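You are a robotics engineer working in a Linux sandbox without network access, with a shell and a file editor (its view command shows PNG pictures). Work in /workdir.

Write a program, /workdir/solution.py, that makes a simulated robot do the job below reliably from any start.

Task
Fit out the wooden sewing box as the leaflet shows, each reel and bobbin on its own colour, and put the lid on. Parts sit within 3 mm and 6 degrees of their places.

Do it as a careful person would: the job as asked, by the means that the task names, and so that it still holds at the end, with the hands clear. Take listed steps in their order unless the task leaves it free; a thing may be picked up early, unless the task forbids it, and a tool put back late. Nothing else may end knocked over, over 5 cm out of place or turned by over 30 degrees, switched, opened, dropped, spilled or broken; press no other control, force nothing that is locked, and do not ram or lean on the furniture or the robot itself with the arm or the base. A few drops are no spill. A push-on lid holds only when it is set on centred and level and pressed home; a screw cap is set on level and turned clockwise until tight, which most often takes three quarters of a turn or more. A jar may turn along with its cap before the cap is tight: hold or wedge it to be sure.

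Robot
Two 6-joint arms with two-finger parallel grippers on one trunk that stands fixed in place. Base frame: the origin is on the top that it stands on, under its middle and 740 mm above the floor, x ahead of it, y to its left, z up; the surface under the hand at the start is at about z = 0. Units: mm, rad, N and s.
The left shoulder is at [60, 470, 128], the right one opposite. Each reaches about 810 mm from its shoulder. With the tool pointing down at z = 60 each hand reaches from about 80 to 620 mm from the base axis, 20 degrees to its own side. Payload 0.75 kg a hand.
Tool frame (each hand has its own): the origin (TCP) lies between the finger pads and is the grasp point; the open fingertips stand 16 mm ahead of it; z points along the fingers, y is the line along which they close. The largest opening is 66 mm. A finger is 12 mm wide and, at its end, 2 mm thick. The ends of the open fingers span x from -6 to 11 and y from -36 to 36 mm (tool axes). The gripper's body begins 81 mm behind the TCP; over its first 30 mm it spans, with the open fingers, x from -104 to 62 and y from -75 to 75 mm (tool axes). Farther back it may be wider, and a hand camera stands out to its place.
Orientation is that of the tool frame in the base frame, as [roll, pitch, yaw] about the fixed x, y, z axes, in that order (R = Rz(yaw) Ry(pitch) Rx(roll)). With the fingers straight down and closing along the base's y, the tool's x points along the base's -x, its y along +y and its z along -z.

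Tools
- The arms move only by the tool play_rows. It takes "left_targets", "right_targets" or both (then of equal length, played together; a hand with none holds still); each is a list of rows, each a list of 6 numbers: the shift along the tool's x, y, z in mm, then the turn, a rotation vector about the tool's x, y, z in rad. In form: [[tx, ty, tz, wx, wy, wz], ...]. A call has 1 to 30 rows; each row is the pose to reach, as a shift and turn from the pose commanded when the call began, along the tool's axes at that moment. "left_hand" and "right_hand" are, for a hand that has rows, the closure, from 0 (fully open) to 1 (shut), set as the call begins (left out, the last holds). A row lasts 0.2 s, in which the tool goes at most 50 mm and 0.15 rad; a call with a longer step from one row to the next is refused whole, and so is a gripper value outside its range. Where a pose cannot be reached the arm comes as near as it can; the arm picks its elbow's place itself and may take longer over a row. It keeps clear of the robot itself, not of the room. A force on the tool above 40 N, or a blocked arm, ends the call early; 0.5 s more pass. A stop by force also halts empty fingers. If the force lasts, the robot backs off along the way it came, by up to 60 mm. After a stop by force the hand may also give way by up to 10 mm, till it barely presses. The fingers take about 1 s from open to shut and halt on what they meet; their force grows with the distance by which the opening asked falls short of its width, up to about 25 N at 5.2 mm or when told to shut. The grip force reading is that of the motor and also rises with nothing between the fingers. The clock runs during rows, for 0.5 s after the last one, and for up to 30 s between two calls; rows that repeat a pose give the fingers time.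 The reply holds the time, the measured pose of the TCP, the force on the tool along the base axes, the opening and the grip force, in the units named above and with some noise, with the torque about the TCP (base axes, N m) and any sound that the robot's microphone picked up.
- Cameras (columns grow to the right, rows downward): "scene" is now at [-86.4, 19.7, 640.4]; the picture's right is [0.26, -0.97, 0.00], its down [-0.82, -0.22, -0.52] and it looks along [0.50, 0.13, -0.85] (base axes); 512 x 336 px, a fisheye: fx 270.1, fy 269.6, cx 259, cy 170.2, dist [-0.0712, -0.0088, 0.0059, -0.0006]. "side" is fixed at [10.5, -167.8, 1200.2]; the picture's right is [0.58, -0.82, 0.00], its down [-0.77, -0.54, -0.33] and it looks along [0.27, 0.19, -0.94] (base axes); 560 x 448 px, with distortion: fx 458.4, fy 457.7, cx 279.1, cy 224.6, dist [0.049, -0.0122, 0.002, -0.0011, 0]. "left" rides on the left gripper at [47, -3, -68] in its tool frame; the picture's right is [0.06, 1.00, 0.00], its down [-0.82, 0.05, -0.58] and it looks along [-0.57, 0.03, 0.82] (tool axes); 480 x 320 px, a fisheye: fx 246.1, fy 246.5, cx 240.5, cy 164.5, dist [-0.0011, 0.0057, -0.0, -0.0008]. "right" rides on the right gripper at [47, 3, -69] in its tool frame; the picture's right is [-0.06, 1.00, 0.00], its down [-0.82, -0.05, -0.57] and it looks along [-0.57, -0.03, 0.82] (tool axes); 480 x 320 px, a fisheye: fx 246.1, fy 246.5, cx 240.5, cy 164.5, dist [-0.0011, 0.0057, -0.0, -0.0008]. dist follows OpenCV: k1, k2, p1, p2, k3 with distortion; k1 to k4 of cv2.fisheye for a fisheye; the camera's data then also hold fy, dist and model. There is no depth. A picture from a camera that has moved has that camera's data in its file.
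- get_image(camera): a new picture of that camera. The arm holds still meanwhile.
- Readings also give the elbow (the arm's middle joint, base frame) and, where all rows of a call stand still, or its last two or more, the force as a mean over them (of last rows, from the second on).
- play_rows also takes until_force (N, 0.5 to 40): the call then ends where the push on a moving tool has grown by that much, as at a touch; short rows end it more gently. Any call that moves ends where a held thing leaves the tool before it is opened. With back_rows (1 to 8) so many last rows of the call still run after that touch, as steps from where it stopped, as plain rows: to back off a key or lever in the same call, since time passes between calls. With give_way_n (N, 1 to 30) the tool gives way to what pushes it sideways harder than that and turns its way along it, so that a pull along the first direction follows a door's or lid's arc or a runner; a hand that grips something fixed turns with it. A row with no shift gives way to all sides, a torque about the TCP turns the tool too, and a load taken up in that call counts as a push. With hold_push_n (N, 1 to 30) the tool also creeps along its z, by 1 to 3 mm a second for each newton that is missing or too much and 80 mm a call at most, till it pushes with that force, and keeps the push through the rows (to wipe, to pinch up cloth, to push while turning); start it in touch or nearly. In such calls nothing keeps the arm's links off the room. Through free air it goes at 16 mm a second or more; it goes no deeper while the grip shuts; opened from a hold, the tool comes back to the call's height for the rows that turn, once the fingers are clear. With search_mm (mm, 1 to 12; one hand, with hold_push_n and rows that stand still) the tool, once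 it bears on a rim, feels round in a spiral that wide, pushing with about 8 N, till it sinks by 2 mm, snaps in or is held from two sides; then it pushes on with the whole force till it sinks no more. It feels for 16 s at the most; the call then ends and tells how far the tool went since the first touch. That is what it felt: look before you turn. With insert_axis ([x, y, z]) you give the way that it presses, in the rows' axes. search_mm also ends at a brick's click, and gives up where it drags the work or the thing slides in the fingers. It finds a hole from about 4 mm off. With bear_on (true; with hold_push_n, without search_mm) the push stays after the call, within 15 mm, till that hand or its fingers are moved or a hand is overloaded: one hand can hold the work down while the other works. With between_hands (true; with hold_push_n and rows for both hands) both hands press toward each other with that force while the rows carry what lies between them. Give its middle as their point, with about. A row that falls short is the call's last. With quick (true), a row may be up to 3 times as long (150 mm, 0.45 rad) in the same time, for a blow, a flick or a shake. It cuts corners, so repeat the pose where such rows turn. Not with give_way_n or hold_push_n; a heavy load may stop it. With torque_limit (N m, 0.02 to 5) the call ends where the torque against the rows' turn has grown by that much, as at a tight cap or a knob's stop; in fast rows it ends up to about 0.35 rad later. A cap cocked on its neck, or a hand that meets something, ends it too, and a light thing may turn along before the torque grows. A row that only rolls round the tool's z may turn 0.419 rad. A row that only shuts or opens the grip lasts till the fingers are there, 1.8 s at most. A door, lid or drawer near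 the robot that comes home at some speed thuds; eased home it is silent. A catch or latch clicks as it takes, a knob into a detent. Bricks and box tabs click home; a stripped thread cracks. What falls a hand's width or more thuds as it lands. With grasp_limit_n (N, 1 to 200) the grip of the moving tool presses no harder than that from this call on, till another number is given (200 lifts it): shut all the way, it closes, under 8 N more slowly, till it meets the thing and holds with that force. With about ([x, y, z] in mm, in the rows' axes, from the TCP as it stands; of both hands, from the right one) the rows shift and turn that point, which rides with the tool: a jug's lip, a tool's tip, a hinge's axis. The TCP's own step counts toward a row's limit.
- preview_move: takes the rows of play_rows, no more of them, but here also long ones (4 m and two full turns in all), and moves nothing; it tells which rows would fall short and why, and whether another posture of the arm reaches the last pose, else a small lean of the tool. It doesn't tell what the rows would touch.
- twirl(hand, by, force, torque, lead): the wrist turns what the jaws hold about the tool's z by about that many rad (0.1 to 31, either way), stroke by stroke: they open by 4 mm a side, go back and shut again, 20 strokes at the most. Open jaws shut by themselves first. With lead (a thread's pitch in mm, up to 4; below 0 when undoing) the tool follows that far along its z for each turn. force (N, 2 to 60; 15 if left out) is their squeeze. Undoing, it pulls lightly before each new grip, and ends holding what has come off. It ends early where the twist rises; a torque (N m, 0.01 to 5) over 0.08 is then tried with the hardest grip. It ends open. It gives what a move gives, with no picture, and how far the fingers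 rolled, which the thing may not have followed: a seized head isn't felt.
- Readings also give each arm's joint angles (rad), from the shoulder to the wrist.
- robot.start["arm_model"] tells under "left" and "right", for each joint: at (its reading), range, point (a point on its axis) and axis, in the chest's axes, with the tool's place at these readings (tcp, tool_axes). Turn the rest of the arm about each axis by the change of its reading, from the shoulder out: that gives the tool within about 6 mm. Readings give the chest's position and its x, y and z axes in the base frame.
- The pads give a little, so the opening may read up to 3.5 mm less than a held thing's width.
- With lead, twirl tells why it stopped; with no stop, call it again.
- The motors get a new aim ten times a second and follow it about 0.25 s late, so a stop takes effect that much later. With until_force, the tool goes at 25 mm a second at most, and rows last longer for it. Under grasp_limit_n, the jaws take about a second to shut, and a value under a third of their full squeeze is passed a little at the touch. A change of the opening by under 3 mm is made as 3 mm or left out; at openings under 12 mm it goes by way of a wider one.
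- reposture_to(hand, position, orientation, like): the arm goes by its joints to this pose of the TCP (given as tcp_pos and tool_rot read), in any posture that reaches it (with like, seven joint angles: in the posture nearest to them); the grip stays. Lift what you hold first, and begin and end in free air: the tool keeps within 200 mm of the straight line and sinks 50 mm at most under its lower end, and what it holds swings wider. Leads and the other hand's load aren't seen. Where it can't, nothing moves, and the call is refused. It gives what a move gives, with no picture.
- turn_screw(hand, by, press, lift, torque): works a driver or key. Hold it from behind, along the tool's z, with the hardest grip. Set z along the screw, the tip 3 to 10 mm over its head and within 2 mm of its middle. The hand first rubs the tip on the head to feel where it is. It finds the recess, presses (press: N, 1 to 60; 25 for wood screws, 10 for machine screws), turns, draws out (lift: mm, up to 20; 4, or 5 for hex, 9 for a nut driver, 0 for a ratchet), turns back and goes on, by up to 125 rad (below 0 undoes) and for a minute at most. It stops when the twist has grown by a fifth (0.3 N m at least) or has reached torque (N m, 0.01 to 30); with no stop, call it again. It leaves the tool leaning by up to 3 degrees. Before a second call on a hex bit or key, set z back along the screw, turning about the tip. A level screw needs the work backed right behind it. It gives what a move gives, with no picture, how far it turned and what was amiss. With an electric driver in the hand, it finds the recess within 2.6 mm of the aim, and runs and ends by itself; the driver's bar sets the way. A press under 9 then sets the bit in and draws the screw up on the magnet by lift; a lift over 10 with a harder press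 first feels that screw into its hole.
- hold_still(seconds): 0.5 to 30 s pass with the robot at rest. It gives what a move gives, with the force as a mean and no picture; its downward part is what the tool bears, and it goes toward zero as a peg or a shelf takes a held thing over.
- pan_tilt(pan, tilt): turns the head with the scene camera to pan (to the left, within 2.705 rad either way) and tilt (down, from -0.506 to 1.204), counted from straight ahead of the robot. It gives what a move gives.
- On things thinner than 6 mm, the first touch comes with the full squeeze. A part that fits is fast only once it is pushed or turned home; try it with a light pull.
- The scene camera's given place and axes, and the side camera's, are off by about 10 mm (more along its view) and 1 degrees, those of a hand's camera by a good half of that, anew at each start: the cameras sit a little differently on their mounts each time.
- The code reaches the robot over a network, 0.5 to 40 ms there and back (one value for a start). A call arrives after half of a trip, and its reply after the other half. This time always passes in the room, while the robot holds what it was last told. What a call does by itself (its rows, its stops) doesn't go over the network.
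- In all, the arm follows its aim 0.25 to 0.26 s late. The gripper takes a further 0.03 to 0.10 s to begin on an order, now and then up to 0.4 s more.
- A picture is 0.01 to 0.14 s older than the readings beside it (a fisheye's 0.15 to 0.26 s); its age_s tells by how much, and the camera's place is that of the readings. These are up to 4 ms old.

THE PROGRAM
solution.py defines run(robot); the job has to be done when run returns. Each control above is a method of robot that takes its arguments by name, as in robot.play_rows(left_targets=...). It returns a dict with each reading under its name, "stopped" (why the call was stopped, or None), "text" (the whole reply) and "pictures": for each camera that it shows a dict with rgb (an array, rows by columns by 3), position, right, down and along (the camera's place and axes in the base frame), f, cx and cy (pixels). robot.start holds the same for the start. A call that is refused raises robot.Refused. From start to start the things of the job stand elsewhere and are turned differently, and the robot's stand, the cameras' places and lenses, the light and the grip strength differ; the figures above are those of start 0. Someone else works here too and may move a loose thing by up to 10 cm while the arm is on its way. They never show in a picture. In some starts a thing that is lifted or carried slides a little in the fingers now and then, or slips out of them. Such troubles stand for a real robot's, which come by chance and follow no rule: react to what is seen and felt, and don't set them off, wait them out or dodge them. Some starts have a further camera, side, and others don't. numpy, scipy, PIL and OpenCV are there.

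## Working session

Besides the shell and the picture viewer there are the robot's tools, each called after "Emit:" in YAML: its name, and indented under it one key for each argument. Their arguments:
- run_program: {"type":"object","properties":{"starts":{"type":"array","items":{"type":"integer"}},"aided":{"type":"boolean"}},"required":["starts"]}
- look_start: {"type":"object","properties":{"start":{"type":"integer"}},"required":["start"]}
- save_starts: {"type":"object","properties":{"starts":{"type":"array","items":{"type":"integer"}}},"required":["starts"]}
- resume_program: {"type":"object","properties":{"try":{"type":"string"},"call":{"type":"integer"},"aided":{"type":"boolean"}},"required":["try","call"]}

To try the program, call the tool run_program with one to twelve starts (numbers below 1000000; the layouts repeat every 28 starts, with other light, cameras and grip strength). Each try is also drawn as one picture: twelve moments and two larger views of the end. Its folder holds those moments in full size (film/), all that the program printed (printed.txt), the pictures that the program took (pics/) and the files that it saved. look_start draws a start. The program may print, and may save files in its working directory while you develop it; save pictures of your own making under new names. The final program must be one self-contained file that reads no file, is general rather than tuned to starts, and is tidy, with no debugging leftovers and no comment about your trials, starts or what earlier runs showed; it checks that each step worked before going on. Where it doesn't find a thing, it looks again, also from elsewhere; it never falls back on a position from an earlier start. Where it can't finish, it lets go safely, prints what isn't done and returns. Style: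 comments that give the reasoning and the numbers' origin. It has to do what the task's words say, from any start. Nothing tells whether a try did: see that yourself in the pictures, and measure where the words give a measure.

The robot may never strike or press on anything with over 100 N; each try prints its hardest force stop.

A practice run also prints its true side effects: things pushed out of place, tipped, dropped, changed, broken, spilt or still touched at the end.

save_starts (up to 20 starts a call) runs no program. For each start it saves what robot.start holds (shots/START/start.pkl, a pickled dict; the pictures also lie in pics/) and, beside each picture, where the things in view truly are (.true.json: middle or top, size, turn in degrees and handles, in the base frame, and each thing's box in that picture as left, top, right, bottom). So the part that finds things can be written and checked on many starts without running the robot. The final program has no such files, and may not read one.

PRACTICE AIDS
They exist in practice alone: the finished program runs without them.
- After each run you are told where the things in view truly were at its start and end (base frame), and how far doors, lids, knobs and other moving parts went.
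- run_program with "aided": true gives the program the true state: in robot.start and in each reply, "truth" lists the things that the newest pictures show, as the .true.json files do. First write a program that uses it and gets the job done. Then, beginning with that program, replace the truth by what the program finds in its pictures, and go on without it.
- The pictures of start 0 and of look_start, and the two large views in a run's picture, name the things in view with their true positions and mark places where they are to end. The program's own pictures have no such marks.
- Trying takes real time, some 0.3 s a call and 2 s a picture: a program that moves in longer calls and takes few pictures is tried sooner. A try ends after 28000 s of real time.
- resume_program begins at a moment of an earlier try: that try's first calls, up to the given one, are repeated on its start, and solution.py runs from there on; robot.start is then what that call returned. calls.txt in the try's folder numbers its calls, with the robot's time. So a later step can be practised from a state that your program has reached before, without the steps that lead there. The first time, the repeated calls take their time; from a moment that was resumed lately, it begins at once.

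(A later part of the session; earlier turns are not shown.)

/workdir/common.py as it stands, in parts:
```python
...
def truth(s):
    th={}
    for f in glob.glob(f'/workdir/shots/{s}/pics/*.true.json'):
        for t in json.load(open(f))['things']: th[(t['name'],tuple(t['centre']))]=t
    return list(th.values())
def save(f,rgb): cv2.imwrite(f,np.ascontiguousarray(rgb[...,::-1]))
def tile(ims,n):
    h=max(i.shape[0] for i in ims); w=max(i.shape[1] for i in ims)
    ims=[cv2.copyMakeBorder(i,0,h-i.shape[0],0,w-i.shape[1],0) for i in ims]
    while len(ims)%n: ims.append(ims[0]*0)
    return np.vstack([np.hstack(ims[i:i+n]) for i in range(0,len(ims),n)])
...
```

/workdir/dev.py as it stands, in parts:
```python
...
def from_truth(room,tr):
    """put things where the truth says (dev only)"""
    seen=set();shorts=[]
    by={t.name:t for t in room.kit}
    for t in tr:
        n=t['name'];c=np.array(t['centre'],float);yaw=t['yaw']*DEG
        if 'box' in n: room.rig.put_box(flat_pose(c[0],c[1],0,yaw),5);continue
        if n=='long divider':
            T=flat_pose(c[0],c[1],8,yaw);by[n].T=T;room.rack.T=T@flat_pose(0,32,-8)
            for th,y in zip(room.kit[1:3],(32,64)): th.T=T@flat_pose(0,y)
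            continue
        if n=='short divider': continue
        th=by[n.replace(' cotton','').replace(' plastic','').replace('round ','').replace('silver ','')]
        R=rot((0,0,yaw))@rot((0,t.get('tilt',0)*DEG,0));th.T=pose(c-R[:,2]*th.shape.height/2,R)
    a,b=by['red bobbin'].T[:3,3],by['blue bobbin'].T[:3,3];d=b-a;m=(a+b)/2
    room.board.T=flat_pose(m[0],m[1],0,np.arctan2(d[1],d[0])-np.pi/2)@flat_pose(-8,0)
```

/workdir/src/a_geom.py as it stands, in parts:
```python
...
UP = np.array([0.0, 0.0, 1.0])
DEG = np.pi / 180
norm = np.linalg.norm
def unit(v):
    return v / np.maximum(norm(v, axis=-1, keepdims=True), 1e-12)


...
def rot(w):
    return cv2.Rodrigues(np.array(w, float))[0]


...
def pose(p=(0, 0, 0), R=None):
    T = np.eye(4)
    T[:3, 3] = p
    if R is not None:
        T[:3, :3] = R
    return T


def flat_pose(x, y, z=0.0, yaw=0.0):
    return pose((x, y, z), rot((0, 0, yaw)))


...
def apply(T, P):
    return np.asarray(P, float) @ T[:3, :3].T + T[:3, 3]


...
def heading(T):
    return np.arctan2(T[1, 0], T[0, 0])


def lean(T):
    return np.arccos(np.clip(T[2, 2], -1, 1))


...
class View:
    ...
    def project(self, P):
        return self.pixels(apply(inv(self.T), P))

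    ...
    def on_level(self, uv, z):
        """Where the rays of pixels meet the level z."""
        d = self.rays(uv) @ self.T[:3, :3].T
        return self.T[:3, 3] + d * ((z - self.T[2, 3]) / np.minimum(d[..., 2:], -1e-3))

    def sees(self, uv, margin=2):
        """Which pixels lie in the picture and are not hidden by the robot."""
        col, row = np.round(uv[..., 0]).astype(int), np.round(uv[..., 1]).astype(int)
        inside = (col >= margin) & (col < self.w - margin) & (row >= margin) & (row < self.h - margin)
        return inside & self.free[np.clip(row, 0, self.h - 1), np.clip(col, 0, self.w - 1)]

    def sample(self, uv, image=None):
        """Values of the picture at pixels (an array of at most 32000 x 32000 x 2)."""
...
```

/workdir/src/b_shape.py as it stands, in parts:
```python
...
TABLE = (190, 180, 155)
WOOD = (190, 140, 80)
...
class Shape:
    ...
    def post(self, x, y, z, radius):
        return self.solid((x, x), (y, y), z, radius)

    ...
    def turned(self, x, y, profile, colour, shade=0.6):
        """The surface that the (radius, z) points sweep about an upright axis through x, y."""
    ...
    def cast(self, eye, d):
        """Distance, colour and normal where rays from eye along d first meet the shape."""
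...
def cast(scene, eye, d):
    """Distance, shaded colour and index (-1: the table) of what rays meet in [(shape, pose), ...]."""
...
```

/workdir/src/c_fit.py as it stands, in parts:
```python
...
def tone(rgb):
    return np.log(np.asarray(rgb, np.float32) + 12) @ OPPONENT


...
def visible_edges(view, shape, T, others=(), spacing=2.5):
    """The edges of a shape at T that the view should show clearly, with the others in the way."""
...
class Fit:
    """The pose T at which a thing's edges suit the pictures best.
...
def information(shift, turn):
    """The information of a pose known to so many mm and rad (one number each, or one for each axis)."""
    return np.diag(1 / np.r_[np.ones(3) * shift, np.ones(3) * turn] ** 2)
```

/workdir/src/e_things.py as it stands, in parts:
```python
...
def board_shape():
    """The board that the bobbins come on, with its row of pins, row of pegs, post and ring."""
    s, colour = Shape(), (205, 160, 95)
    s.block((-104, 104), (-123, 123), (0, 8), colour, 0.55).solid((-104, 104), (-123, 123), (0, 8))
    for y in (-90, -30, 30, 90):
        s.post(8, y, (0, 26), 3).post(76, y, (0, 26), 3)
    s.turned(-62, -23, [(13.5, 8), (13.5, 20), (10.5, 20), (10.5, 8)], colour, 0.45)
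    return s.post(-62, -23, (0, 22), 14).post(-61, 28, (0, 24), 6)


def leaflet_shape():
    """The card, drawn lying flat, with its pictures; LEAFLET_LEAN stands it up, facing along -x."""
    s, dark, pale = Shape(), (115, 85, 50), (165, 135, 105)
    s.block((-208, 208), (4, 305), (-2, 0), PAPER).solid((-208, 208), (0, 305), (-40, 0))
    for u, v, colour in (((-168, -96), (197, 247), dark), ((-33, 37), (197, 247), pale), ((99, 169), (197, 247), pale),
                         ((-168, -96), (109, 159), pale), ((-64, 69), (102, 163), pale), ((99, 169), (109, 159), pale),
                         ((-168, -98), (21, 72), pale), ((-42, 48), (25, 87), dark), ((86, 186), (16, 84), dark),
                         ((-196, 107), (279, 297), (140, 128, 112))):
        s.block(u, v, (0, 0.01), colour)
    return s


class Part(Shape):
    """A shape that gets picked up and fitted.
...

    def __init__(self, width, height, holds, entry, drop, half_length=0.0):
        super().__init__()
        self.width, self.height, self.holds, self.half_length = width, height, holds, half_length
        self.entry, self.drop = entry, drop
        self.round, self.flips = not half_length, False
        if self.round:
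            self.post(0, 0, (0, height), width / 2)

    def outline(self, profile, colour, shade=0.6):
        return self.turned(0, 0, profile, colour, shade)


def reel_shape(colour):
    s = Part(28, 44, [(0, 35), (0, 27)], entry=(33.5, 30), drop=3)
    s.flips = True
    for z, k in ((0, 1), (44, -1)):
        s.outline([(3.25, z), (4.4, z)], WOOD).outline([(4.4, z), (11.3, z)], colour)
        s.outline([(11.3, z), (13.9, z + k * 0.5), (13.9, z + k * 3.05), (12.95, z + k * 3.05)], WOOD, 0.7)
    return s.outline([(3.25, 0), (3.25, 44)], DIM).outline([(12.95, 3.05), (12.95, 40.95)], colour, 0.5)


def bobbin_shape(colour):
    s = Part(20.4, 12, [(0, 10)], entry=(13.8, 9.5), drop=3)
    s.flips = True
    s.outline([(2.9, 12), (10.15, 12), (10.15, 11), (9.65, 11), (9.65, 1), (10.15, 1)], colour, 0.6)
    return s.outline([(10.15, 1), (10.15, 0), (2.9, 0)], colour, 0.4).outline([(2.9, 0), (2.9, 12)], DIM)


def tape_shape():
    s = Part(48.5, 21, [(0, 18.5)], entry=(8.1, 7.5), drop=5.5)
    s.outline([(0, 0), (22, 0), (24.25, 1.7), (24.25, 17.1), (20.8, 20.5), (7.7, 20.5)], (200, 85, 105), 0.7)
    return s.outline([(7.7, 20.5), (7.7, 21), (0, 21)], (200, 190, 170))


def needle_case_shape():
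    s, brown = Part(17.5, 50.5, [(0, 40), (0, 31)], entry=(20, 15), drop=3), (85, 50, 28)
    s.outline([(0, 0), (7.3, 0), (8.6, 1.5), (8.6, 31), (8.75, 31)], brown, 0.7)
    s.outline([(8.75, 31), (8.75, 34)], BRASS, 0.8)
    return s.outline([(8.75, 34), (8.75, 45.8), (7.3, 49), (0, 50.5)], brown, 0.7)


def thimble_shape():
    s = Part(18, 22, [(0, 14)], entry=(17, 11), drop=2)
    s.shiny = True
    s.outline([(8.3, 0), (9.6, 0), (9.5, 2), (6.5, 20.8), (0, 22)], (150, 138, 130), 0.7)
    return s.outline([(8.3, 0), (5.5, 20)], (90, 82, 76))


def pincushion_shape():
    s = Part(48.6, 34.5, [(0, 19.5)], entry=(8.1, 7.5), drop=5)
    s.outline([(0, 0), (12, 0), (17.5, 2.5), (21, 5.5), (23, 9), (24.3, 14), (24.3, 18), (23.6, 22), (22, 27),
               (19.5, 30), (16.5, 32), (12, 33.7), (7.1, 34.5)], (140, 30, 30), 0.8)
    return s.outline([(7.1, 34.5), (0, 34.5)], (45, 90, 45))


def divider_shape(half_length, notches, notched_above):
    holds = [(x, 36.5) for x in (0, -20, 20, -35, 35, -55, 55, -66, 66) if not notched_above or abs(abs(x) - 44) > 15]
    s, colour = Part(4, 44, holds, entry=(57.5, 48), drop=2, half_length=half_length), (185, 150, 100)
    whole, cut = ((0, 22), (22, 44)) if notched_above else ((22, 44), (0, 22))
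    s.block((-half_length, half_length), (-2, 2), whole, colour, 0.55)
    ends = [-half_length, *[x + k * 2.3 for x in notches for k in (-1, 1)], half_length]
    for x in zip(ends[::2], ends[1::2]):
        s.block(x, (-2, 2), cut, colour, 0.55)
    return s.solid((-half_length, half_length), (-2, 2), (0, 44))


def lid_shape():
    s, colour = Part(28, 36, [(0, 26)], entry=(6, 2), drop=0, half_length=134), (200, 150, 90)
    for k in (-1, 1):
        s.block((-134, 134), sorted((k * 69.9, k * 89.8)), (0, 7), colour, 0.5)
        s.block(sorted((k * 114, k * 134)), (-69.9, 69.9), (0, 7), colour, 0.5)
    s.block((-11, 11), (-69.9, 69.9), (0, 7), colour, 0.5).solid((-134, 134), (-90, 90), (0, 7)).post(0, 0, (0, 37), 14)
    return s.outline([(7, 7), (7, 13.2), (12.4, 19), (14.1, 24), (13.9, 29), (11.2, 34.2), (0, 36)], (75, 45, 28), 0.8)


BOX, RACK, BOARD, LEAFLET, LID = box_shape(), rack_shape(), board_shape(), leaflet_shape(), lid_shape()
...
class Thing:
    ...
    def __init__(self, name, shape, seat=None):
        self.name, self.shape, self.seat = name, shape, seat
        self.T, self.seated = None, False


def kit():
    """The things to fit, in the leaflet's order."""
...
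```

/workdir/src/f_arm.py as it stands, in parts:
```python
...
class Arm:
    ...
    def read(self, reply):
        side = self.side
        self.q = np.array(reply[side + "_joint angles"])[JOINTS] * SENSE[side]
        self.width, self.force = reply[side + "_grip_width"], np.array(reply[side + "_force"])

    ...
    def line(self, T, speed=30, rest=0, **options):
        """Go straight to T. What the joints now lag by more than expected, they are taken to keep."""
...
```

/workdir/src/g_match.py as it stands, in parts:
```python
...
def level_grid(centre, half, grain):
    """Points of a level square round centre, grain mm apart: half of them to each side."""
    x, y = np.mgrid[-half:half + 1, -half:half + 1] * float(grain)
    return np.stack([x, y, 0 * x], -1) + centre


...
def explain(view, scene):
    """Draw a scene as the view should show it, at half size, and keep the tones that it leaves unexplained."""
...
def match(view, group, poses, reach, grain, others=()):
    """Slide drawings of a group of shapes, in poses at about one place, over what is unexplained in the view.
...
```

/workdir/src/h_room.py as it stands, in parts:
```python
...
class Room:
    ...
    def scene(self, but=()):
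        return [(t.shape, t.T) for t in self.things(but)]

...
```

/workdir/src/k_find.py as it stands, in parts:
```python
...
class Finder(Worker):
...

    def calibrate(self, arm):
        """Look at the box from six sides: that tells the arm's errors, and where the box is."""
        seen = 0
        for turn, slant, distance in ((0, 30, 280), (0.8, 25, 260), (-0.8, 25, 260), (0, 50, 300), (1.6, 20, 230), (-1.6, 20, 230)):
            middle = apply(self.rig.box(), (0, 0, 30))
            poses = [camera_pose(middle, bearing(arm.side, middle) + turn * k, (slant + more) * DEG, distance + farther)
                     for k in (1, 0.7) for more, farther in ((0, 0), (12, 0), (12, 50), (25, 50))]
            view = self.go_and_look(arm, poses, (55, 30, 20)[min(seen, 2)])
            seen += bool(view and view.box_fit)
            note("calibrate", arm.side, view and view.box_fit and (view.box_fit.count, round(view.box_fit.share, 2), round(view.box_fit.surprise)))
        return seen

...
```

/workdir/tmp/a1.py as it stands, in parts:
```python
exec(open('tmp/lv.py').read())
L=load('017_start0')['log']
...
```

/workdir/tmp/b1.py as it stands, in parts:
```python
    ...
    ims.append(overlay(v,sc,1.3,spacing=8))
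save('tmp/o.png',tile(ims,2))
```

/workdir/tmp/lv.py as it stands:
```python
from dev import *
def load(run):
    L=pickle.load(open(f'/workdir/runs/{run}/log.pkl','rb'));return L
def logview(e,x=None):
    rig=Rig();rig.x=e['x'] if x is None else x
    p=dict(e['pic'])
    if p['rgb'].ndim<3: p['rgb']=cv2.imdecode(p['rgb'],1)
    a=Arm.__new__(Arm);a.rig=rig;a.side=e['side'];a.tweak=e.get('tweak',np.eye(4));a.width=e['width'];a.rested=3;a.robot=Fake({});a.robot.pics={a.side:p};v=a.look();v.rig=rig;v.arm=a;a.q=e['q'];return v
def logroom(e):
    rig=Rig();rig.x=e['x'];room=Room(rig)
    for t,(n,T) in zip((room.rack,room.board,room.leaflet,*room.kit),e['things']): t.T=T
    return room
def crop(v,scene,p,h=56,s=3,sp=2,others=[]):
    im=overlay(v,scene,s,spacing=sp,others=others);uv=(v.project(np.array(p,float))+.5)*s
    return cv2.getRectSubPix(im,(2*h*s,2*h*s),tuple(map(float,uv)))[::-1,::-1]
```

```bash
cd /workdir; for n in 1 3 5 6 10 14 15 16 21 23; do echo -n "$n: "; grep -v sweep runs/018_start$n/notes.txt | cut -c5- | sed 's/calibrate //; s/left //;s/right //' | tr '\n' ' ' | sed 's/, /,/g'; echo; done
```

```text
1: mount 1.00 mount 0.98 box 0.86 rack 0.86 lid 0.90 board 0.38 leaflet 0.73 wall 0 759.00 wall 1 663.00 (1763,(0.82),3) (1819,(0.82),2) (1873,(0.86),6) (1625,(0.83),3) (1741,(0.85),3) (1747,(0.84),3) (1570,(0.86),4) (1817,(0.89),1) (1852,(0.86),1) (1627,(0.85),1) (1796,(0.87),2) None 
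3: mount 0.99 mount 0.99 box 0.85 rack 0.85 lid 0.90 board 0.54 leaflet 0.68 wall 0 711.00 wall 1 594.00 (1984,(0.8),2) (1948,(0.85),2) (1811,(0.86),3) (1541,(0.84),2) (1788,(0.88),3) (1866,(0.85),2) (1662,(0.9),2) (1832,(0.87),1) (1907,(0.84),3) (1625,(0.85),4) (1752,(0.84),1) (1694,(0.88),2) 
5: mount 0.99 mount 0.96 box 0.84 rack 0.85 lid 0.84 board 0.45 leaflet 0.71 wall 0 711.00 wall 1 618.00 (1770,(0.84),1) (1971,(0.82),6) (1856,(0.86),1) (1627,(0.82),2) (1809,(0.84),1) (1888,(0.85),3) (1807,(0.88),4) (1792,(0.85),1) (1852,(0.85),2) (1599,(0.87),2) (1829,(0.84),1) (1748,(0.84),2) 
6: mount 0.95 mount 0.94 box 0.87 rack 0.89 lid 0.85 board 0.39 leaflet 0.72 wall 0 696.00 wall 1 633.00 (1837,(0.82),9) (1831,(0.88),2) (1759,(0.88),1) (1538,(0.82),3) (1655,(0.87),1) (1755,(0.86),1) (1834,(0.88),4) (1766,(0.88),2) (1744,(0.89),1) (1573,(0.88),6) (1783,(0.88),1) (1679,(0.87),3) 
10: mount 0.98 mount 1.00 box 0.88 rack 0.83 lid 0.92 board 0.47 leaflet 0.73 wall 0 762.00 wall 1 621.00 (1813,(0.85),3) (1767,(0.9),2) (1714,(0.87),3) (1606,(0.87),5) (1778,(0.89),2) (1603,(0.89),2) (1907,(0.86),3) (1890,(0.87),1) (1912,(0.9),3) (1631,(0.83),3) (1674,(0.89),1) (1730,(0.85),2) 
14: mount 1.00 mount 0.99 box 0.80 rack 0.81 lid 0.87 board 0.36 leaflet 0.66 wall 0 795.00 wall 1 681.00 (1856,(0.87),2) (1868,(0.86),6) (1828,(0.85),3) (1569,(0.81),7) (1801,(0.85),4) (1830,(0.85),2) (1703,(0.84),3) (1813,(0.85),2) (1829,(0.84),1) (1604,(0.86),1) (1842,(0.82),1) (1745,(0.88),1) 
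15: mount 0.97 mount 1.00 box 0.85 rack 0.84 lid 0.85 board 0.48 leaflet 0.72 wall 0 732.00 wall 1 663.00 (1845,(0.81),0) (1840,(0.81),4) (1856,(0.84),5) (1595,(0.79),2) (1687,(0.85),3) (1783,(0.83),3) (1772,(0.85),2) (1832,(0.84),2) (1848,(0.83),4) (1708,(0.84),0) (1726,(0.86),2) (1779,(0.82),1) 
16: mount 1.00 mount 1.00 box 0.83 rack 0.88 lid 0.88 board 0.42 leaflet 0.65 wall 0 723.00 wall 1 567.00 (1864,(0.86),1) (1825,(0.9),3) (1946,(0.85),1) None (1735,(0.89),1) (1788,(0.89),1) (1558,(0.84),12) (1826,(0.85),3) (1823,(0.9),5) (1580,(0.87),5) (1693,(0.86),8) (1735,(0.89),5) 
21: mount 1.00 mount 1.00 box 0.87 rack 0.85 lid 0.89 board 0.39 leaflet 0.68 wall 0 732.00 wall 1 618.00 (1885,(0.86),1) (1750,(0.86),7) (1718,(0.89),3) None (1705,(0.9),2) (1757,(0.89),2) (1792,(0.87),3) (1912,(0.85),2) None (1586,(0.85),1) (1742,(0.87),2) (1716,(0.89),5) 
23: mount 0.99 mount 0.99 box 0.81 rack 0.88 lid 0.79 board 0.40 leaflet 0.69 wall 0 783.00 wall 1 660.00 (1849,(0.82),4) None (1809,(0.84),1) (1590,(0.81),6) (1662,(0.84),4) (1762,(0.84),2) (1786,(0.82),4) (1745,(0.85),1) None (1599,(0.85),6) (1772,(0.85),3) None 
```

```bash
cd /workdir; cat > tmp/a3.py <<'EOF'
exec(open('tmp/lv.py').read())
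L=load('018_start10')['log']
ims=[]
for i,e in enumerate(L):
    if e['tag']=='sweep' and len(ims)<9:
        v=logview(e);im=np.clip(v.rgb*1.2,0,255).astype(np.uint8);cv2.putText(im,str(i),(5,20),0,.7,(255,255,0),2);ims.append(im)
save('tmp/o.png',tile(ims,3))
EOF
./py tmp/a3.py
```

```text
(no output)
```

View /workdir/tmp/o.png

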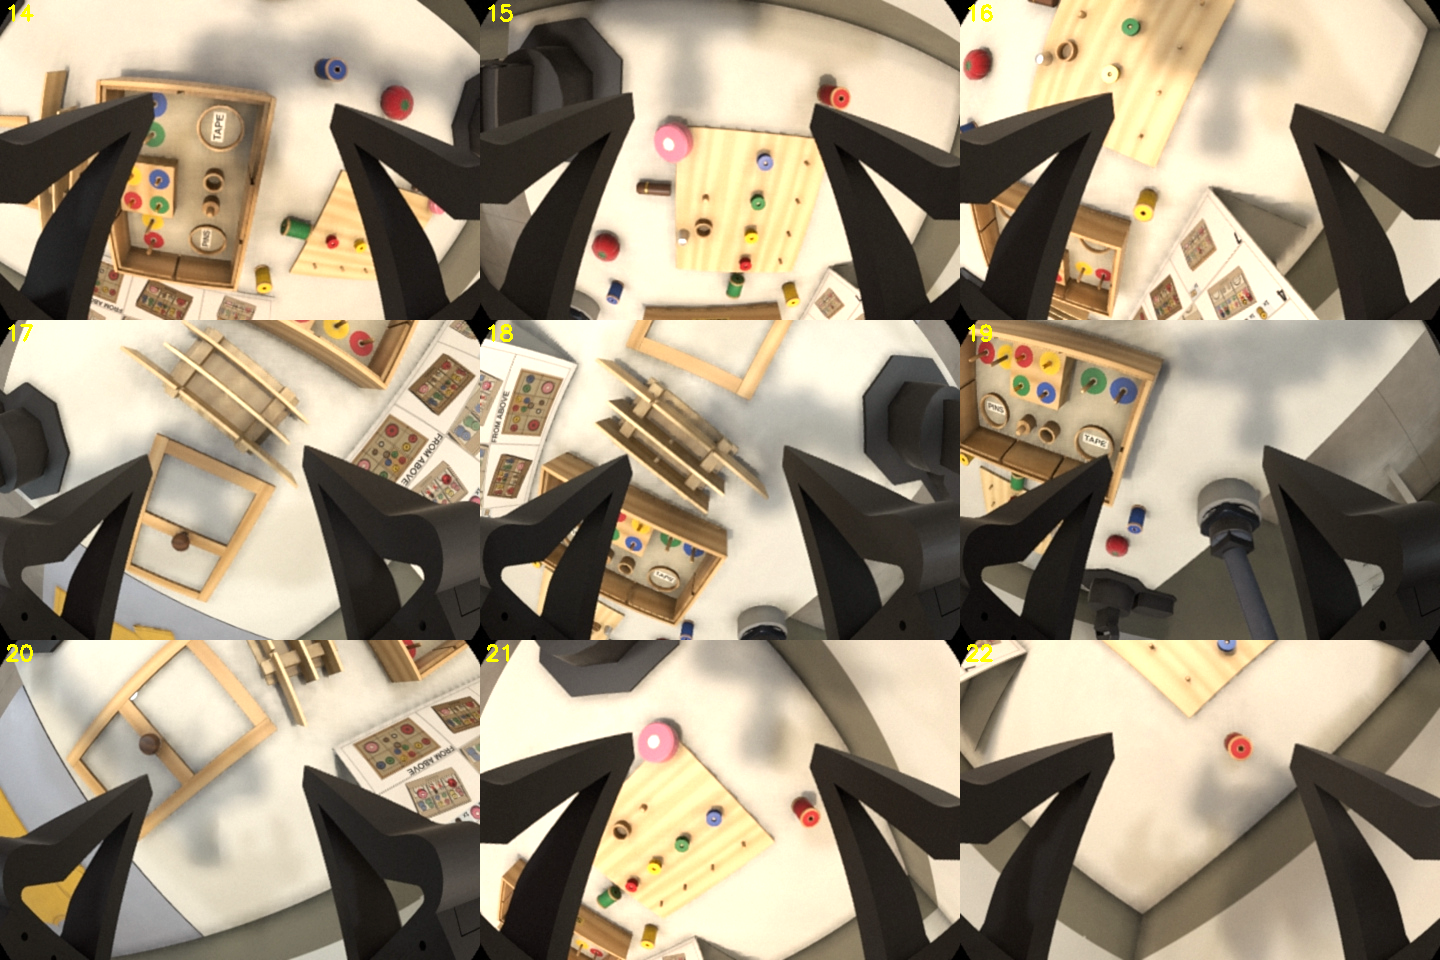

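```bash
cd /workdir; cat > tmp/a4.py <<'EOF'
exec(open('tmp/lv.py').read())
rows=[]
for n in (1,3,5,6,10,14,15,16,21,23):
    L=load(f'018_start{n}')['log'];t=[t for t in truth(n) if 'thimble' in t['name']][0];p=np.array(t['centre'],float);ims=[];close=[]
    for e in L:
        v=logview(e,L[-1]['x']);uv=v.project(p);d=norm(p-v.T[:3,3])
        if v.sees(uv,12) and d<430:
            c=big(cv2.getRectSubPix(v.rgb,(48,48),tuple(map(float,uv))),2.5)
            (close if 'thimble' in e['tag'] else ims).append(c)
    rows+=(close+[np.zeros((120,120,3),np.uint8)]*3)[:3]+(ims+[np.zeros((120,120,3),np.uint8)]*8)[:8]
save('tmp/o.png',tile(rows,11))
EOF
./py tmp/a4.py
```

```text
(no output)
```

View /workdir/tmp/o.png

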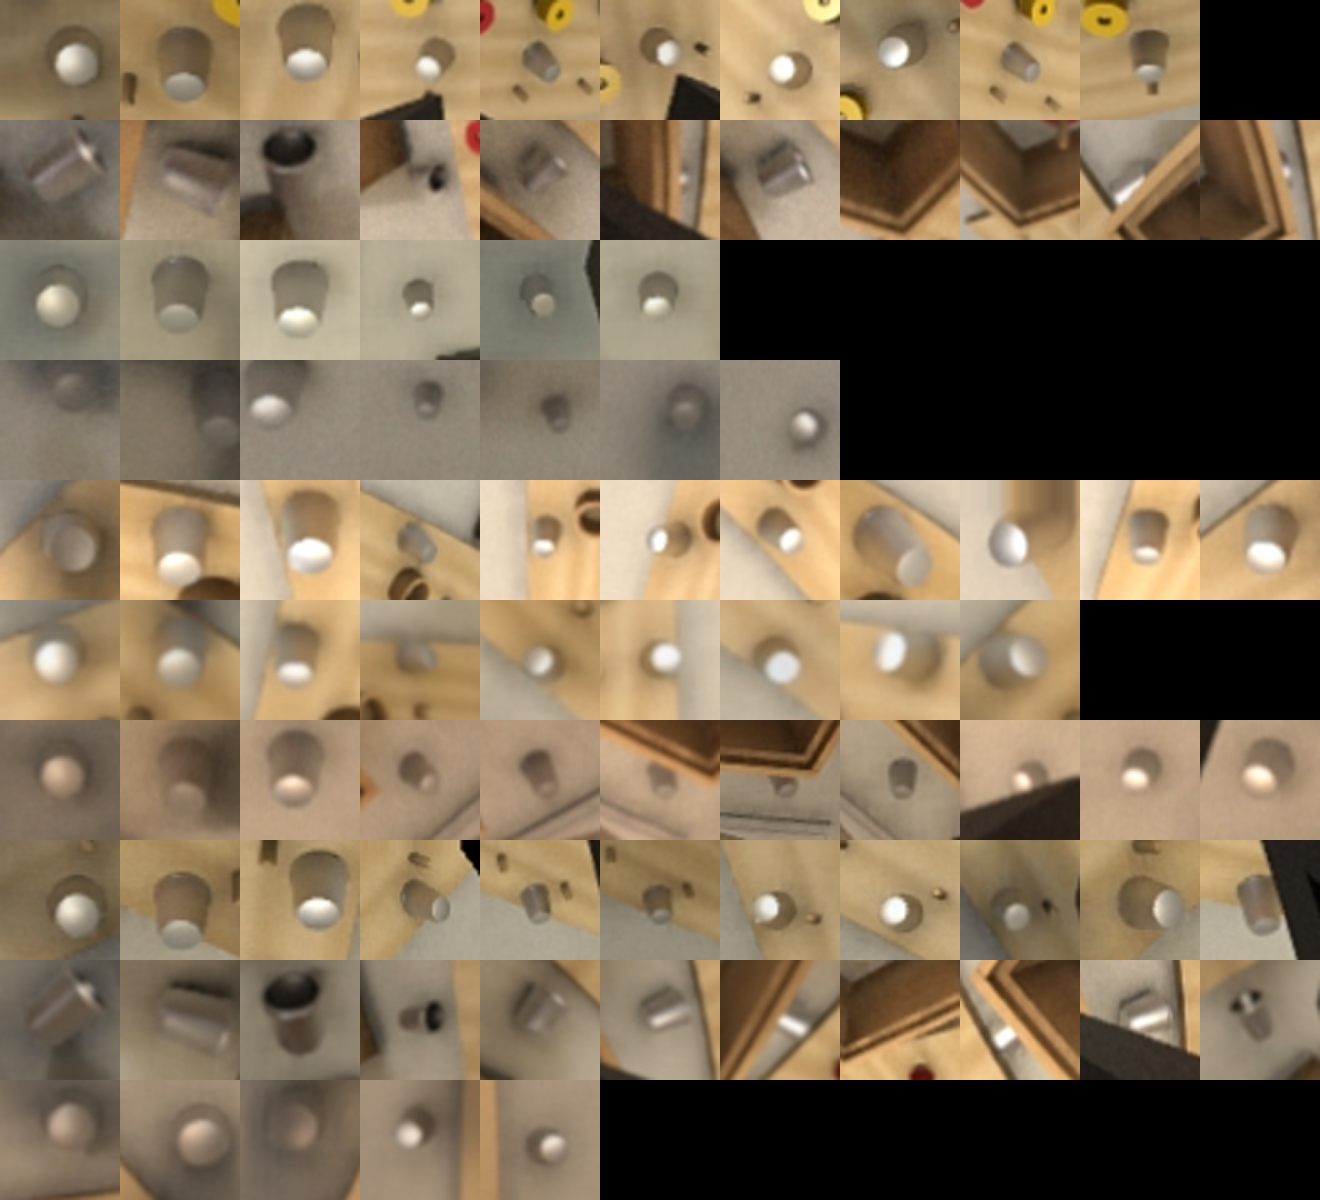

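```bash
cd /workdir; cat > tmp/a5.py <<'EOF'
exec(open('tmp/lv.py').read())
# board details: ortho crops of the board in sweep views
ims=[]
for n,i in ((10,15),(10,21),(16,None),(1,None)):
    L=load(f'018_start{n}')['log']
    best=None
    for j,e in enumerate(L):
        v=logview(e);room=logroom(e);B=room.board.T
        if B is None: continue
        P=apply(B,level_grid(np.array([0,0,8.]),20,6).reshape(-1,3));s=v.sees(v.project(P)).mean()*300/max(300,norm(B[:3,3]-v.T[:3,3]))
        if (i is None and (best is None or s>best[0])) or j==i: best=(s,v,B)
    s,v,B=best
    for al in (0,):
        f=Fit(lambda T:[visible_edges(v,BOARD,T)],B,information((15,15,.5),(.003,.003,.05)),(16,10,6,3,2));B=f.T;print(f.share,B[:3,3],heading(B)/DEG)
    g=level_grid(np.array([0,0,8.]),280,.5)[::-1,::-1];im=v.sample(v.project(apply(B,g)),v.rgb).copy()
    for k in range(-100,101,50): cv2.line(im,(280+2*k,0),(280+2*k,8),(255,0,0));cv2.line(im,(0,280+2*k),(8,280+2*k),(255,0,0))
    for x,y in [(8,y) for y in (-90,-30,30,90)]+[(76,y) for y in (-90,-30,30,90)]+[(-62,-23),(-61,28),(104,123),(-104,-123),(104,-123),(-104,123)]: cv2.drawMarker(im,(280-2*y,280-2*x),(0,255,255),0,8)
    ims.append(im)
save('tmp/o.png',tile(ims,2))
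EOF
./py tmp/a5.py
```

```text
0.7397769516728625 [346.17 309.45   1.24] -0.08044389586109384
0.6755555555555556 [345.62 309.94   0.73] -0.07267811118324158
0.5028248587570622 [350.55 281.27   0.53] 0.32298654671903554
0.7975206611570248 [344.42 358.61  -0.1 ] 0.08809092508348006
```

View /workdir/tmp/o.png

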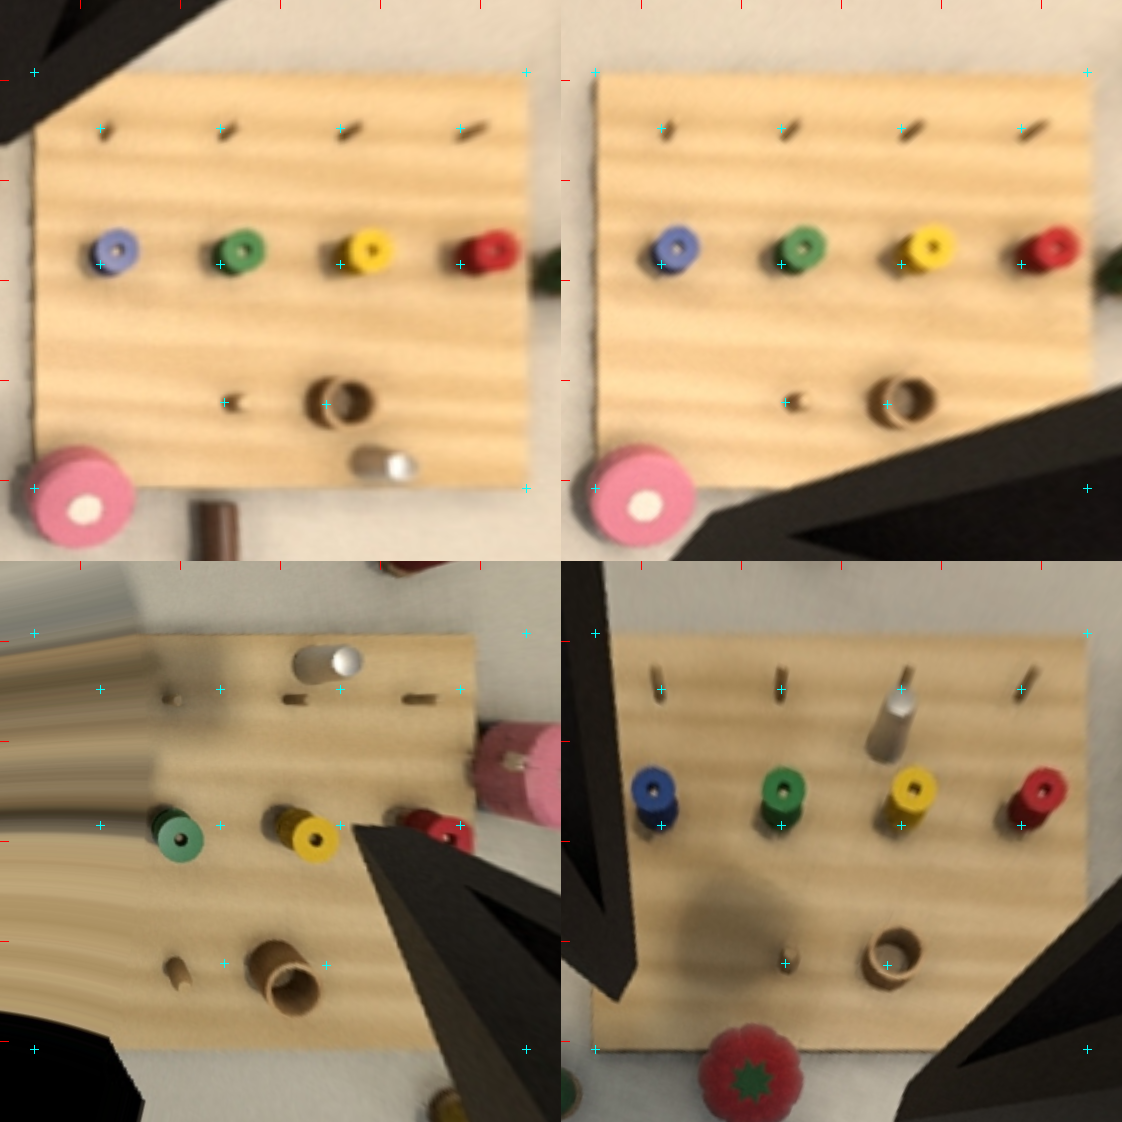

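```bash
cd /workdir; python - <<'EOF'
s=open('src/e_things.py').read()
a=s.index("    for y in (-90, -30, 30, 90):\n        s.post(8");b=s.index("def leaflet_shape")
s=s[:a]+'''    for x, y, r, top in [(x, y, 2, top) for x, top in ((8, 24), (71, 22)) for y in (-90, -30, 30, 90)] + [(-61, 27, 3.5, 22)]:
        s.turned(x, y, [(r, 8), (r, top), (0, top)], WOOD, 0.45).post(x, y, (0, top), r + 0.5)
    return s.turned(-62, -22, [(12.7, 8), (12.7, 24), (10.2, 24), (10.2, 8)], WOOD, 0.4).post(-62, -22, (0, 24), 13)


'''+s[b:]
s=s.replace("def __init__(self, width, height, holds, entry, drop, half_length=0.0):","def __init__(self, width, height, colour, holds, entry, drop, half_length=0.0):")
s=s.replace("self.entry, self.drop = entry, drop","self.colour, self.entry, self.drop = colour, entry, drop")
s=s.replace("Part(28, 44, [","Part(28, 44, colour, [").replace("Part(20.4, 12, [","Part(20.4, 12, colour, [")
s=s.replace("""    s = Part(48.5, 21, [(0, 18.5)]""","""    s = Part(48.5, 21, (200, 85, 105), [(0, 18.5)]""").replace("(7.7, 20.5)], (200, 85, 105), 0.7)","(7.7, 20.5)], s.colour, 0.7)")
s=s.replace("s, brown = Part(17.5, 50.5, [(0, 40), (0, 31)], entry=(20, 15), drop=3), (85, 50, 28)","s = Part(17.5, 50.5, (85, 50, 28), [(0, 40), (0, 31)], entry=(20, 15), drop=3)").replace("brown, 0.7","s.colour, 0.7")
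s=s.replace("Part(18, 22, [","Part(18, 22, (140, 130, 120), [")
s=s.replace("s.outline([(8.3, 0), (9.6, 0), (9.5, 2), (6.5, 20.8), (0, 22)], (150, 138, 130), 0.7)","s.outline([(8.3, 0), (9.6, 0), (9.5, 2), (6.5, 20.8)], (150, 138, 122), 0.8).outline([(6.5, 20.8), (0, 22)], (195, 187, 172))")
s=s.replace("s.outline([(8.3, 0), (5.5, 20)], (90, 82, 76))","s.outline([(8.3, 0), (5.5, 20), (0, 20)], (50, 46, 42))")
s=s.replace("Part(48.6, 34.5, [","Part(48.6, 34.5, (140, 30, 30), [").replace("(7.1, 34.5)], (140, 30, 30), 0.8)","(7.1, 34.5)], s.colour, 0.8)")
s=s.replace("""    s, colour = Part(4, 44, holds, entry=(57.5, 48), drop=2, half_length=half_length), (185, 150, 100)
""","""    colour = (185, 150, 100)
    s = Part(4, 44, colour, holds, entry=(57.5, 48), drop=2, half_length=half_length)
""")
s=s.replace("""    s, colour = Part(28, 36, [(0, 26)], entry=(6, 2), drop=0, half_length=134), (200, 150, 90)
""","""    colour = (200, 150, 90)
    s = Part(28, 36, colour, [(0, 26)], entry=(6, 2), drop=0, half_length=134)
""")
open('src/e_things.py','w').write(s)
EOF
cat > tmp/c1.py <<'EOF'
exec(open('tmp/lv.py').read())
I4=np.eye(4)
def lying(part,p,yaw): return flat_pose(p[0],p[1],p[2]+part.width/2,yaw)@pose((-part.height/2,0,0),rot((0,np.pi/2,0)))
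def peaks(view,part,n=3):
    own=view.rest+view.drawn-tone(np.array(part.colour)*.85).astype(np.float32)
    like=norm(view.rest,axis=2)-norm(own,axis=2)
    like=cv2.GaussianBlur(np.maximum(like,-.1)*view.free,(0,0),4 if part.width>40 else 2.5)
    top=(like==cv2.dilate(like,np.ones((21,21))))&(like>.03)
    r,c=np.nonzero(top);uv=np.c_[c,r].astype(float);P=view.on_level(uv,15);v=like[r,c]
    ok=(P[:,0]>-60)&(P[:,0]<720)&(abs(P[:,1]-60)<620)&(norm(P-view.T[:3,3],axis=1)<480)
    o=np.argsort(-v[ok])[:n];return P[ok][o],v[ok][o]
res=[]
for n in map(int,sys.argv[1:]):
    L=load(f'018_start{n}')['log'];tr={t['name'].replace(' cotton','').replace(' plastic','').replace('round ','').replace('silver ',''):t for t in truth(n)}
    t0=time.time()
    a,b=np.array(tr['red bobbin']['centre']),np.array(tr['blue bobbin']['centre']);d=b-a;m=(a+b)/2
    Bt=flat_pose(m[0],m[1],0,np.arctan2(d[1],d[0])-np.pi/2)@flat_pose(-8,0)
    for i,e in enumerate(L):
        if e['tag']!='sweep' or e['side']!='left': continue
        v=logview(e);room=logroom(e);room.board.T=Bt
        explain(v,room.scene([room.board]));r=match(v,[(BOARD,I4)],[Bt],20,3)
        if r and r[0][0]>.3: room.board.T=r[0][1]
        sc=room.scene();explain(v,sc)
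        for th in room.kit[3:-1]:
            part=th.shape;c=np.array(tr[th.name]['centre'],float)
            vis=v.sees(v.project(c+np.array([[12,0,0],[-12,0,0],[0,12,0],[0,-12,0],[0,0,10]]))).all() and norm(c-v.T[:3,3])<450 and cast(sc,v.T[:3,3],unit(c-v.T[:3,3])[None])[0][0]>norm(c-v.T[:3,3])-15
            P,val=peaks(v,part);hit=False
            for k,(p,s) in enumerate(zip(P,val)):
                h=500-cast([(BOARD,room.board.T)],np.r_[p[:2],500],-UP[None])[0][0];h=min(h,8)
                p=np.r_[p[:2],h]
                poses=[flat_pose(p[0],p[1],15 if h and 'bobbin' in th.name else h)]
                if part.width<40 and 'bobbin' not in th.name: poses+=[lying(part,p,a*np.pi/6) for a in range(6 if part.flips else 12)]
                r=match(v,[(part,I4)],poses,15,1.5,sc)
                if not r: continue
                sco,T=r[0];f=Fit(lambda T:[visible_edges(v,part,T,sc,1.5)],T,information((3,3,1),(.1,.1,.1)),(3,2))
                true=norm((apply(T,(0,0,part.height/2))-c)[:2])<18;hit|=true
                res.append((n,i,th.name,k,s,sco,f.share,f.count,true,vis,lean(T)>1,tr[th.name].get('tilt',0)>60,*p[:2]))
            if vis and not hit: res.append((n,i,th.name,-1,0,0,0,0,True,True,False,False,*c[:2]))
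    print(n,round(time.time()-t0),end='; ')
pickle.dump(res,open('tmp/res%s.pkl'%sys.argv[1],'wb'))
EOF
(./py tmp/c1.py 1 3 5 6 10 &  ./py tmp/c1.py 14 15 16 21 23; wait)
cat > tmp/c2.py <<'EOF'
import pickle,numpy as np
np.set_printoptions(precision=2,suppress=True,linewidth=200)
R=pickle.load(open('tmp/res1.pkl','rb'))+pickle.load(open('tmp/res14.pkl','rb'))
print()
for name in dict.fromkeys(r[2] for r in R):
    t=np.array([r[4:7] for r in R if r[2]==name and r[8] and r[9] and r[3]>=0]);f=np.array([r[4:7] for r in R if r[2]==name and not r[8]]).reshape(-1,3)
    miss=sum(r[2]==name and r[3]<0 for r in R);wrong=sum(r[2]==name and r[8] and r[9] and r[10]!=r[11] for r in R)
    print('%-14s n %d miss %d wrongpose %d'%(name,len(t),miss,wrong),'corr',np.percentile(t[:,1],[5,25,50]),'share',np.percentile(t[:,2],[5,25,50]),'| false',len(f),np.percentile(f[:,1],[75,95,100]),'sum',np.percentile(t[:,1]+t[:,2],[5,25,50]),np.percentile(f[:,1]+f[:,2],[95,99,100]))
EOF
python tmp/c2.py
```

```text
14 13; 15 10; 16 11; 21 11; 23 8; 1 11; 3 12; 5 15; 6 12; 10 10; 
yellow reel    n 39 miss 2 wrongpose 3 corr [0.74 0.85 0.88] share [0.5  0.7  0.74] | false 62 [0.55 0.61 0.65] sum [1.24 1.57 1.63] [1.12 1.27 1.31]
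green reel     n 31 miss 0 wrongpose 2 corr [0.52 0.65 0.76] share [0.33 0.69 0.79] | false 142 [0.39 0.51 0.62] sum [0.84 1.37 1.49] [0.75 1.39 1.54]
blue reel      n 24 miss 0 wrongpose 0 corr [0.66 0.72 0.76] share [0.57 0.62 0.7 ] | false 84 [0.45 0.55 0.63] sum [1.29 1.39 1.46] [0.89 0.98 1.29]
red reel       n 34 miss 3 wrongpose 2 corr [0.71 0.86 0.89] share [0.53 0.65 0.8 ] | false 123 [0.6  0.79 0.89] sum [1.27 1.52 1.69] [1.28 1.74 1.84]
yellow bobbin  n 29 miss 8 wrongpose 0 corr [0.75 0.79 0.82] share [0.72 0.76 0.77] | false 71 [0.59 0.66 0.77] sum [1.49 1.56 1.58] [1.17 1.25 1.26]
green bobbin   n 20 miss 12 wrongpose 0 corr [0.59 0.67 0.75] share [0.82 0.87 0.9 ] | false 154 [0.49 0.64 0.67] sum [1.48 1.55 1.64] [1.37 1.55 1.58]
blue bobbin    n 24 miss 3 wrongpose 0 corr [0.53 0.76 0.8 ] share [0.79 0.85 0.92] | false 87 [0.46 0.66 0.76] sum [1.47 1.6  1.69] [1.09 1.3  1.32]
red bobbin     n 32 miss 6 wrongpose 0 corr [0.79 0.82 0.84] share [0.8  0.84 0.87] | false 122 [0.57 0.67 0.78] sum [1.62 1.68 1.72] [1.16 1.29 1.32]
tape measure   n 13 miss 17 wrongpose 0 corr [0.4  0.44 0.53] share [0.34 0.83 0.85] | false 186 [0.39 0.67 0.76] sum [0.77 1.22 1.36] [1.28 1.5  1.61]
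needle case    n 13 miss 13 wrongpose 1 corr [0.61 0.72 0.8 ] share [0.67 0.79 0.95] | false 234 [0.53 0.66 0.82] sum [1.32 1.58 1.7 ] [1.3  1.54 1.62]Traceback (most recent call last):
  File "/workdir/tmp/c2.py", line 8, in <module>
    print('%-14s n %d miss %d wrongpose %d'%(name,len(t),miss,wrong),'corr',np.percentile(t[:,1],[5,25,50]),'share',np.percentile(t[:,2],[5,25,50]),'| false',len(f),np.percentile(f[:,1],[75,95,100]),'sum',np.percentile(t[:,1]+t[:,2],[5,25,50]),np.percentile(f[:,1]+f[:,2],[95,99,100]))
                                                                                          ~^^^^^
IndexError: too many indices for array: array is 1-dimensional, but 2 were indexed
```

```bash
cd /workdir; cat > tmp/c3.py <<'EOF'
exec(open('tmp/c1.py').read().split("res=[]")[0])
ims=[];tones={}
for n in (1,3,5,6,10,14,15,16,21,23):
    L=load(f'018_start{n}')['log'];tr={t['name'].replace(' cotton','').replace(' plastic','').replace('round ','').replace('silver ',''):t for t in truth(n)}
    a,b=np.array(tr['red bobbin']['centre']),np.array(tr['blue bobbin']['centre']);d=b-a;m=(a+b)/2
    Bt=flat_pose(m[0],m[1],0,np.arctan2(d[1],d[0])-np.pi/2)@flat_pose(-8,0);k=0
    for i,e in enumerate(L):
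        if e['tag']!='sweep' or e['side']!='left': continue
        k+=1
        if k>5: break
        v=logview(e);room=logroom(e);room.board.T=Bt
        explain(v,room.scene([room.board]));r=match(v,[(BOARD,I4)],[Bt],20,3)
        if r and r[0][0]>.3: room.board.T=r[0][1]
        sc=room.scene();explain(v,sc)
        if n in(3,6,16) and k<3: ims+=[v.rgb,np.clip(128+v.rest*200,0,255).astype(np.uint8)]
        for th in room.kit[3:-1]:
            c=np.array(tr[th.name]['centre'],float);uv=v.project(c)
            if v.sees(uv,14) and norm(c-v.T[:3,3])<450:
                R=cv2.getRectSubPix(v.smooth,(27,27),tuple(map(float,uv)));u=np.round(uv).astype(int);sl=np.s_[u[1]-13:u[1]+14,u[0]-13:u[0]+14]
                re=v.rest[sl].reshape(-1,3);t=(v.rest+v.drawn)[sl].reshape(-1,3);m=norm(re,axis=1);o=m>np.percentile(m,85)*.6
                tones.setdefault(th.name,[]).append(np.median(t[o],0))
        for nm,idx in (('board',2),('table',-1)):
            m=v.behind==idx
            if m.sum()>500: tones.setdefault(nm,[]).append(np.median((v.rest+v.drawn)[::2,::2][m],0))
for k,t in tones.items():
    t=np.array(t);sh=[x for x in kit() if x.name==k]
    print('%-14s'%k,np.median(t,0),np.percentile(t,10,0),np.percentile(t,90,0),tone(sh[0].shape.colour) if sh else tone((205,160,95) if k=='board' else TABLE))
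save('tmp/o.png',tile(ims,4))
EOF
./py tmp/c3.py
```

```text
yellow reel    [2.75 0.19 0.95] [2.65 0.17 0.85] [3.05 0.21 1.04] [2.81 0.22 1.44]
green reel     [ 2.57 -0.28  0.29] [ 2.47 -0.36  0.26] [ 2.66 -0.19  0.33] [ 2.59 -0.68  0.27]
red reel       [2.54 0.76 0.52] [2.46 0.68 0.48] [2.79 0.89 0.62] [2.59 1.08 0.63]
yellow bobbin  [2.97 0.18 1.04] [2.84 0.13 0.35] [3.16 0.2  1.21] [2.81 0.22 1.44]
green bobbin   [ 2.81 -0.27  0.28] [ 2.69 -0.41  0.23] [ 2.94 -0.15  0.35] [ 2.59 -0.68  0.27]
blue bobbin    [ 2.81 -0.11 -0.36] [ 2.67 -0.19 -0.46] [ 3.04  0.02 -0.11] [ 2.67 -0.27 -0.69]
red bobbin     [2.7  0.8  0.56] [2.65 0.33 0.33] [3.09 0.93 0.6 ] [2.59 1.08 0.63]
tape measure   [3.06 0.42 0.16] [2.95 0.35 0.13] [3.14 0.44 0.21] [2.94 0.7  0.18]
needle case    [2.57 0.22 0.39] [2.49 0.14 0.28] [2.65 0.26 0.48] [2.48 0.4  0.6 ]
thimble        [3.02 0.1  0.23] [2.94 0.04 0.14] [3.14 0.14 0.37] [2.97 0.06 0.1 ]
pincushion     [2.58 0.84 0.48] [2.54 0.8  0.44] [2.61 0.88 0.49] [2.5  1.16 0.58]
board          [3.11 0.14 0.37] [3.05 0.13 0.34] [3.16 0.16 0.42] [3.04 0.21 0.53]
table          [3.09 0.05 0.15] [3.03 0.04 0.15] [3.13 0.05 0.16] [3.14 0.05 0.15]
blue reel      [ 2.64 -0.1  -0.35] [ 2.53 -0.23 -0.5 ] [ 2.75 -0.07 -0.26] [ 2.67 -0.27 -0.69]
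```

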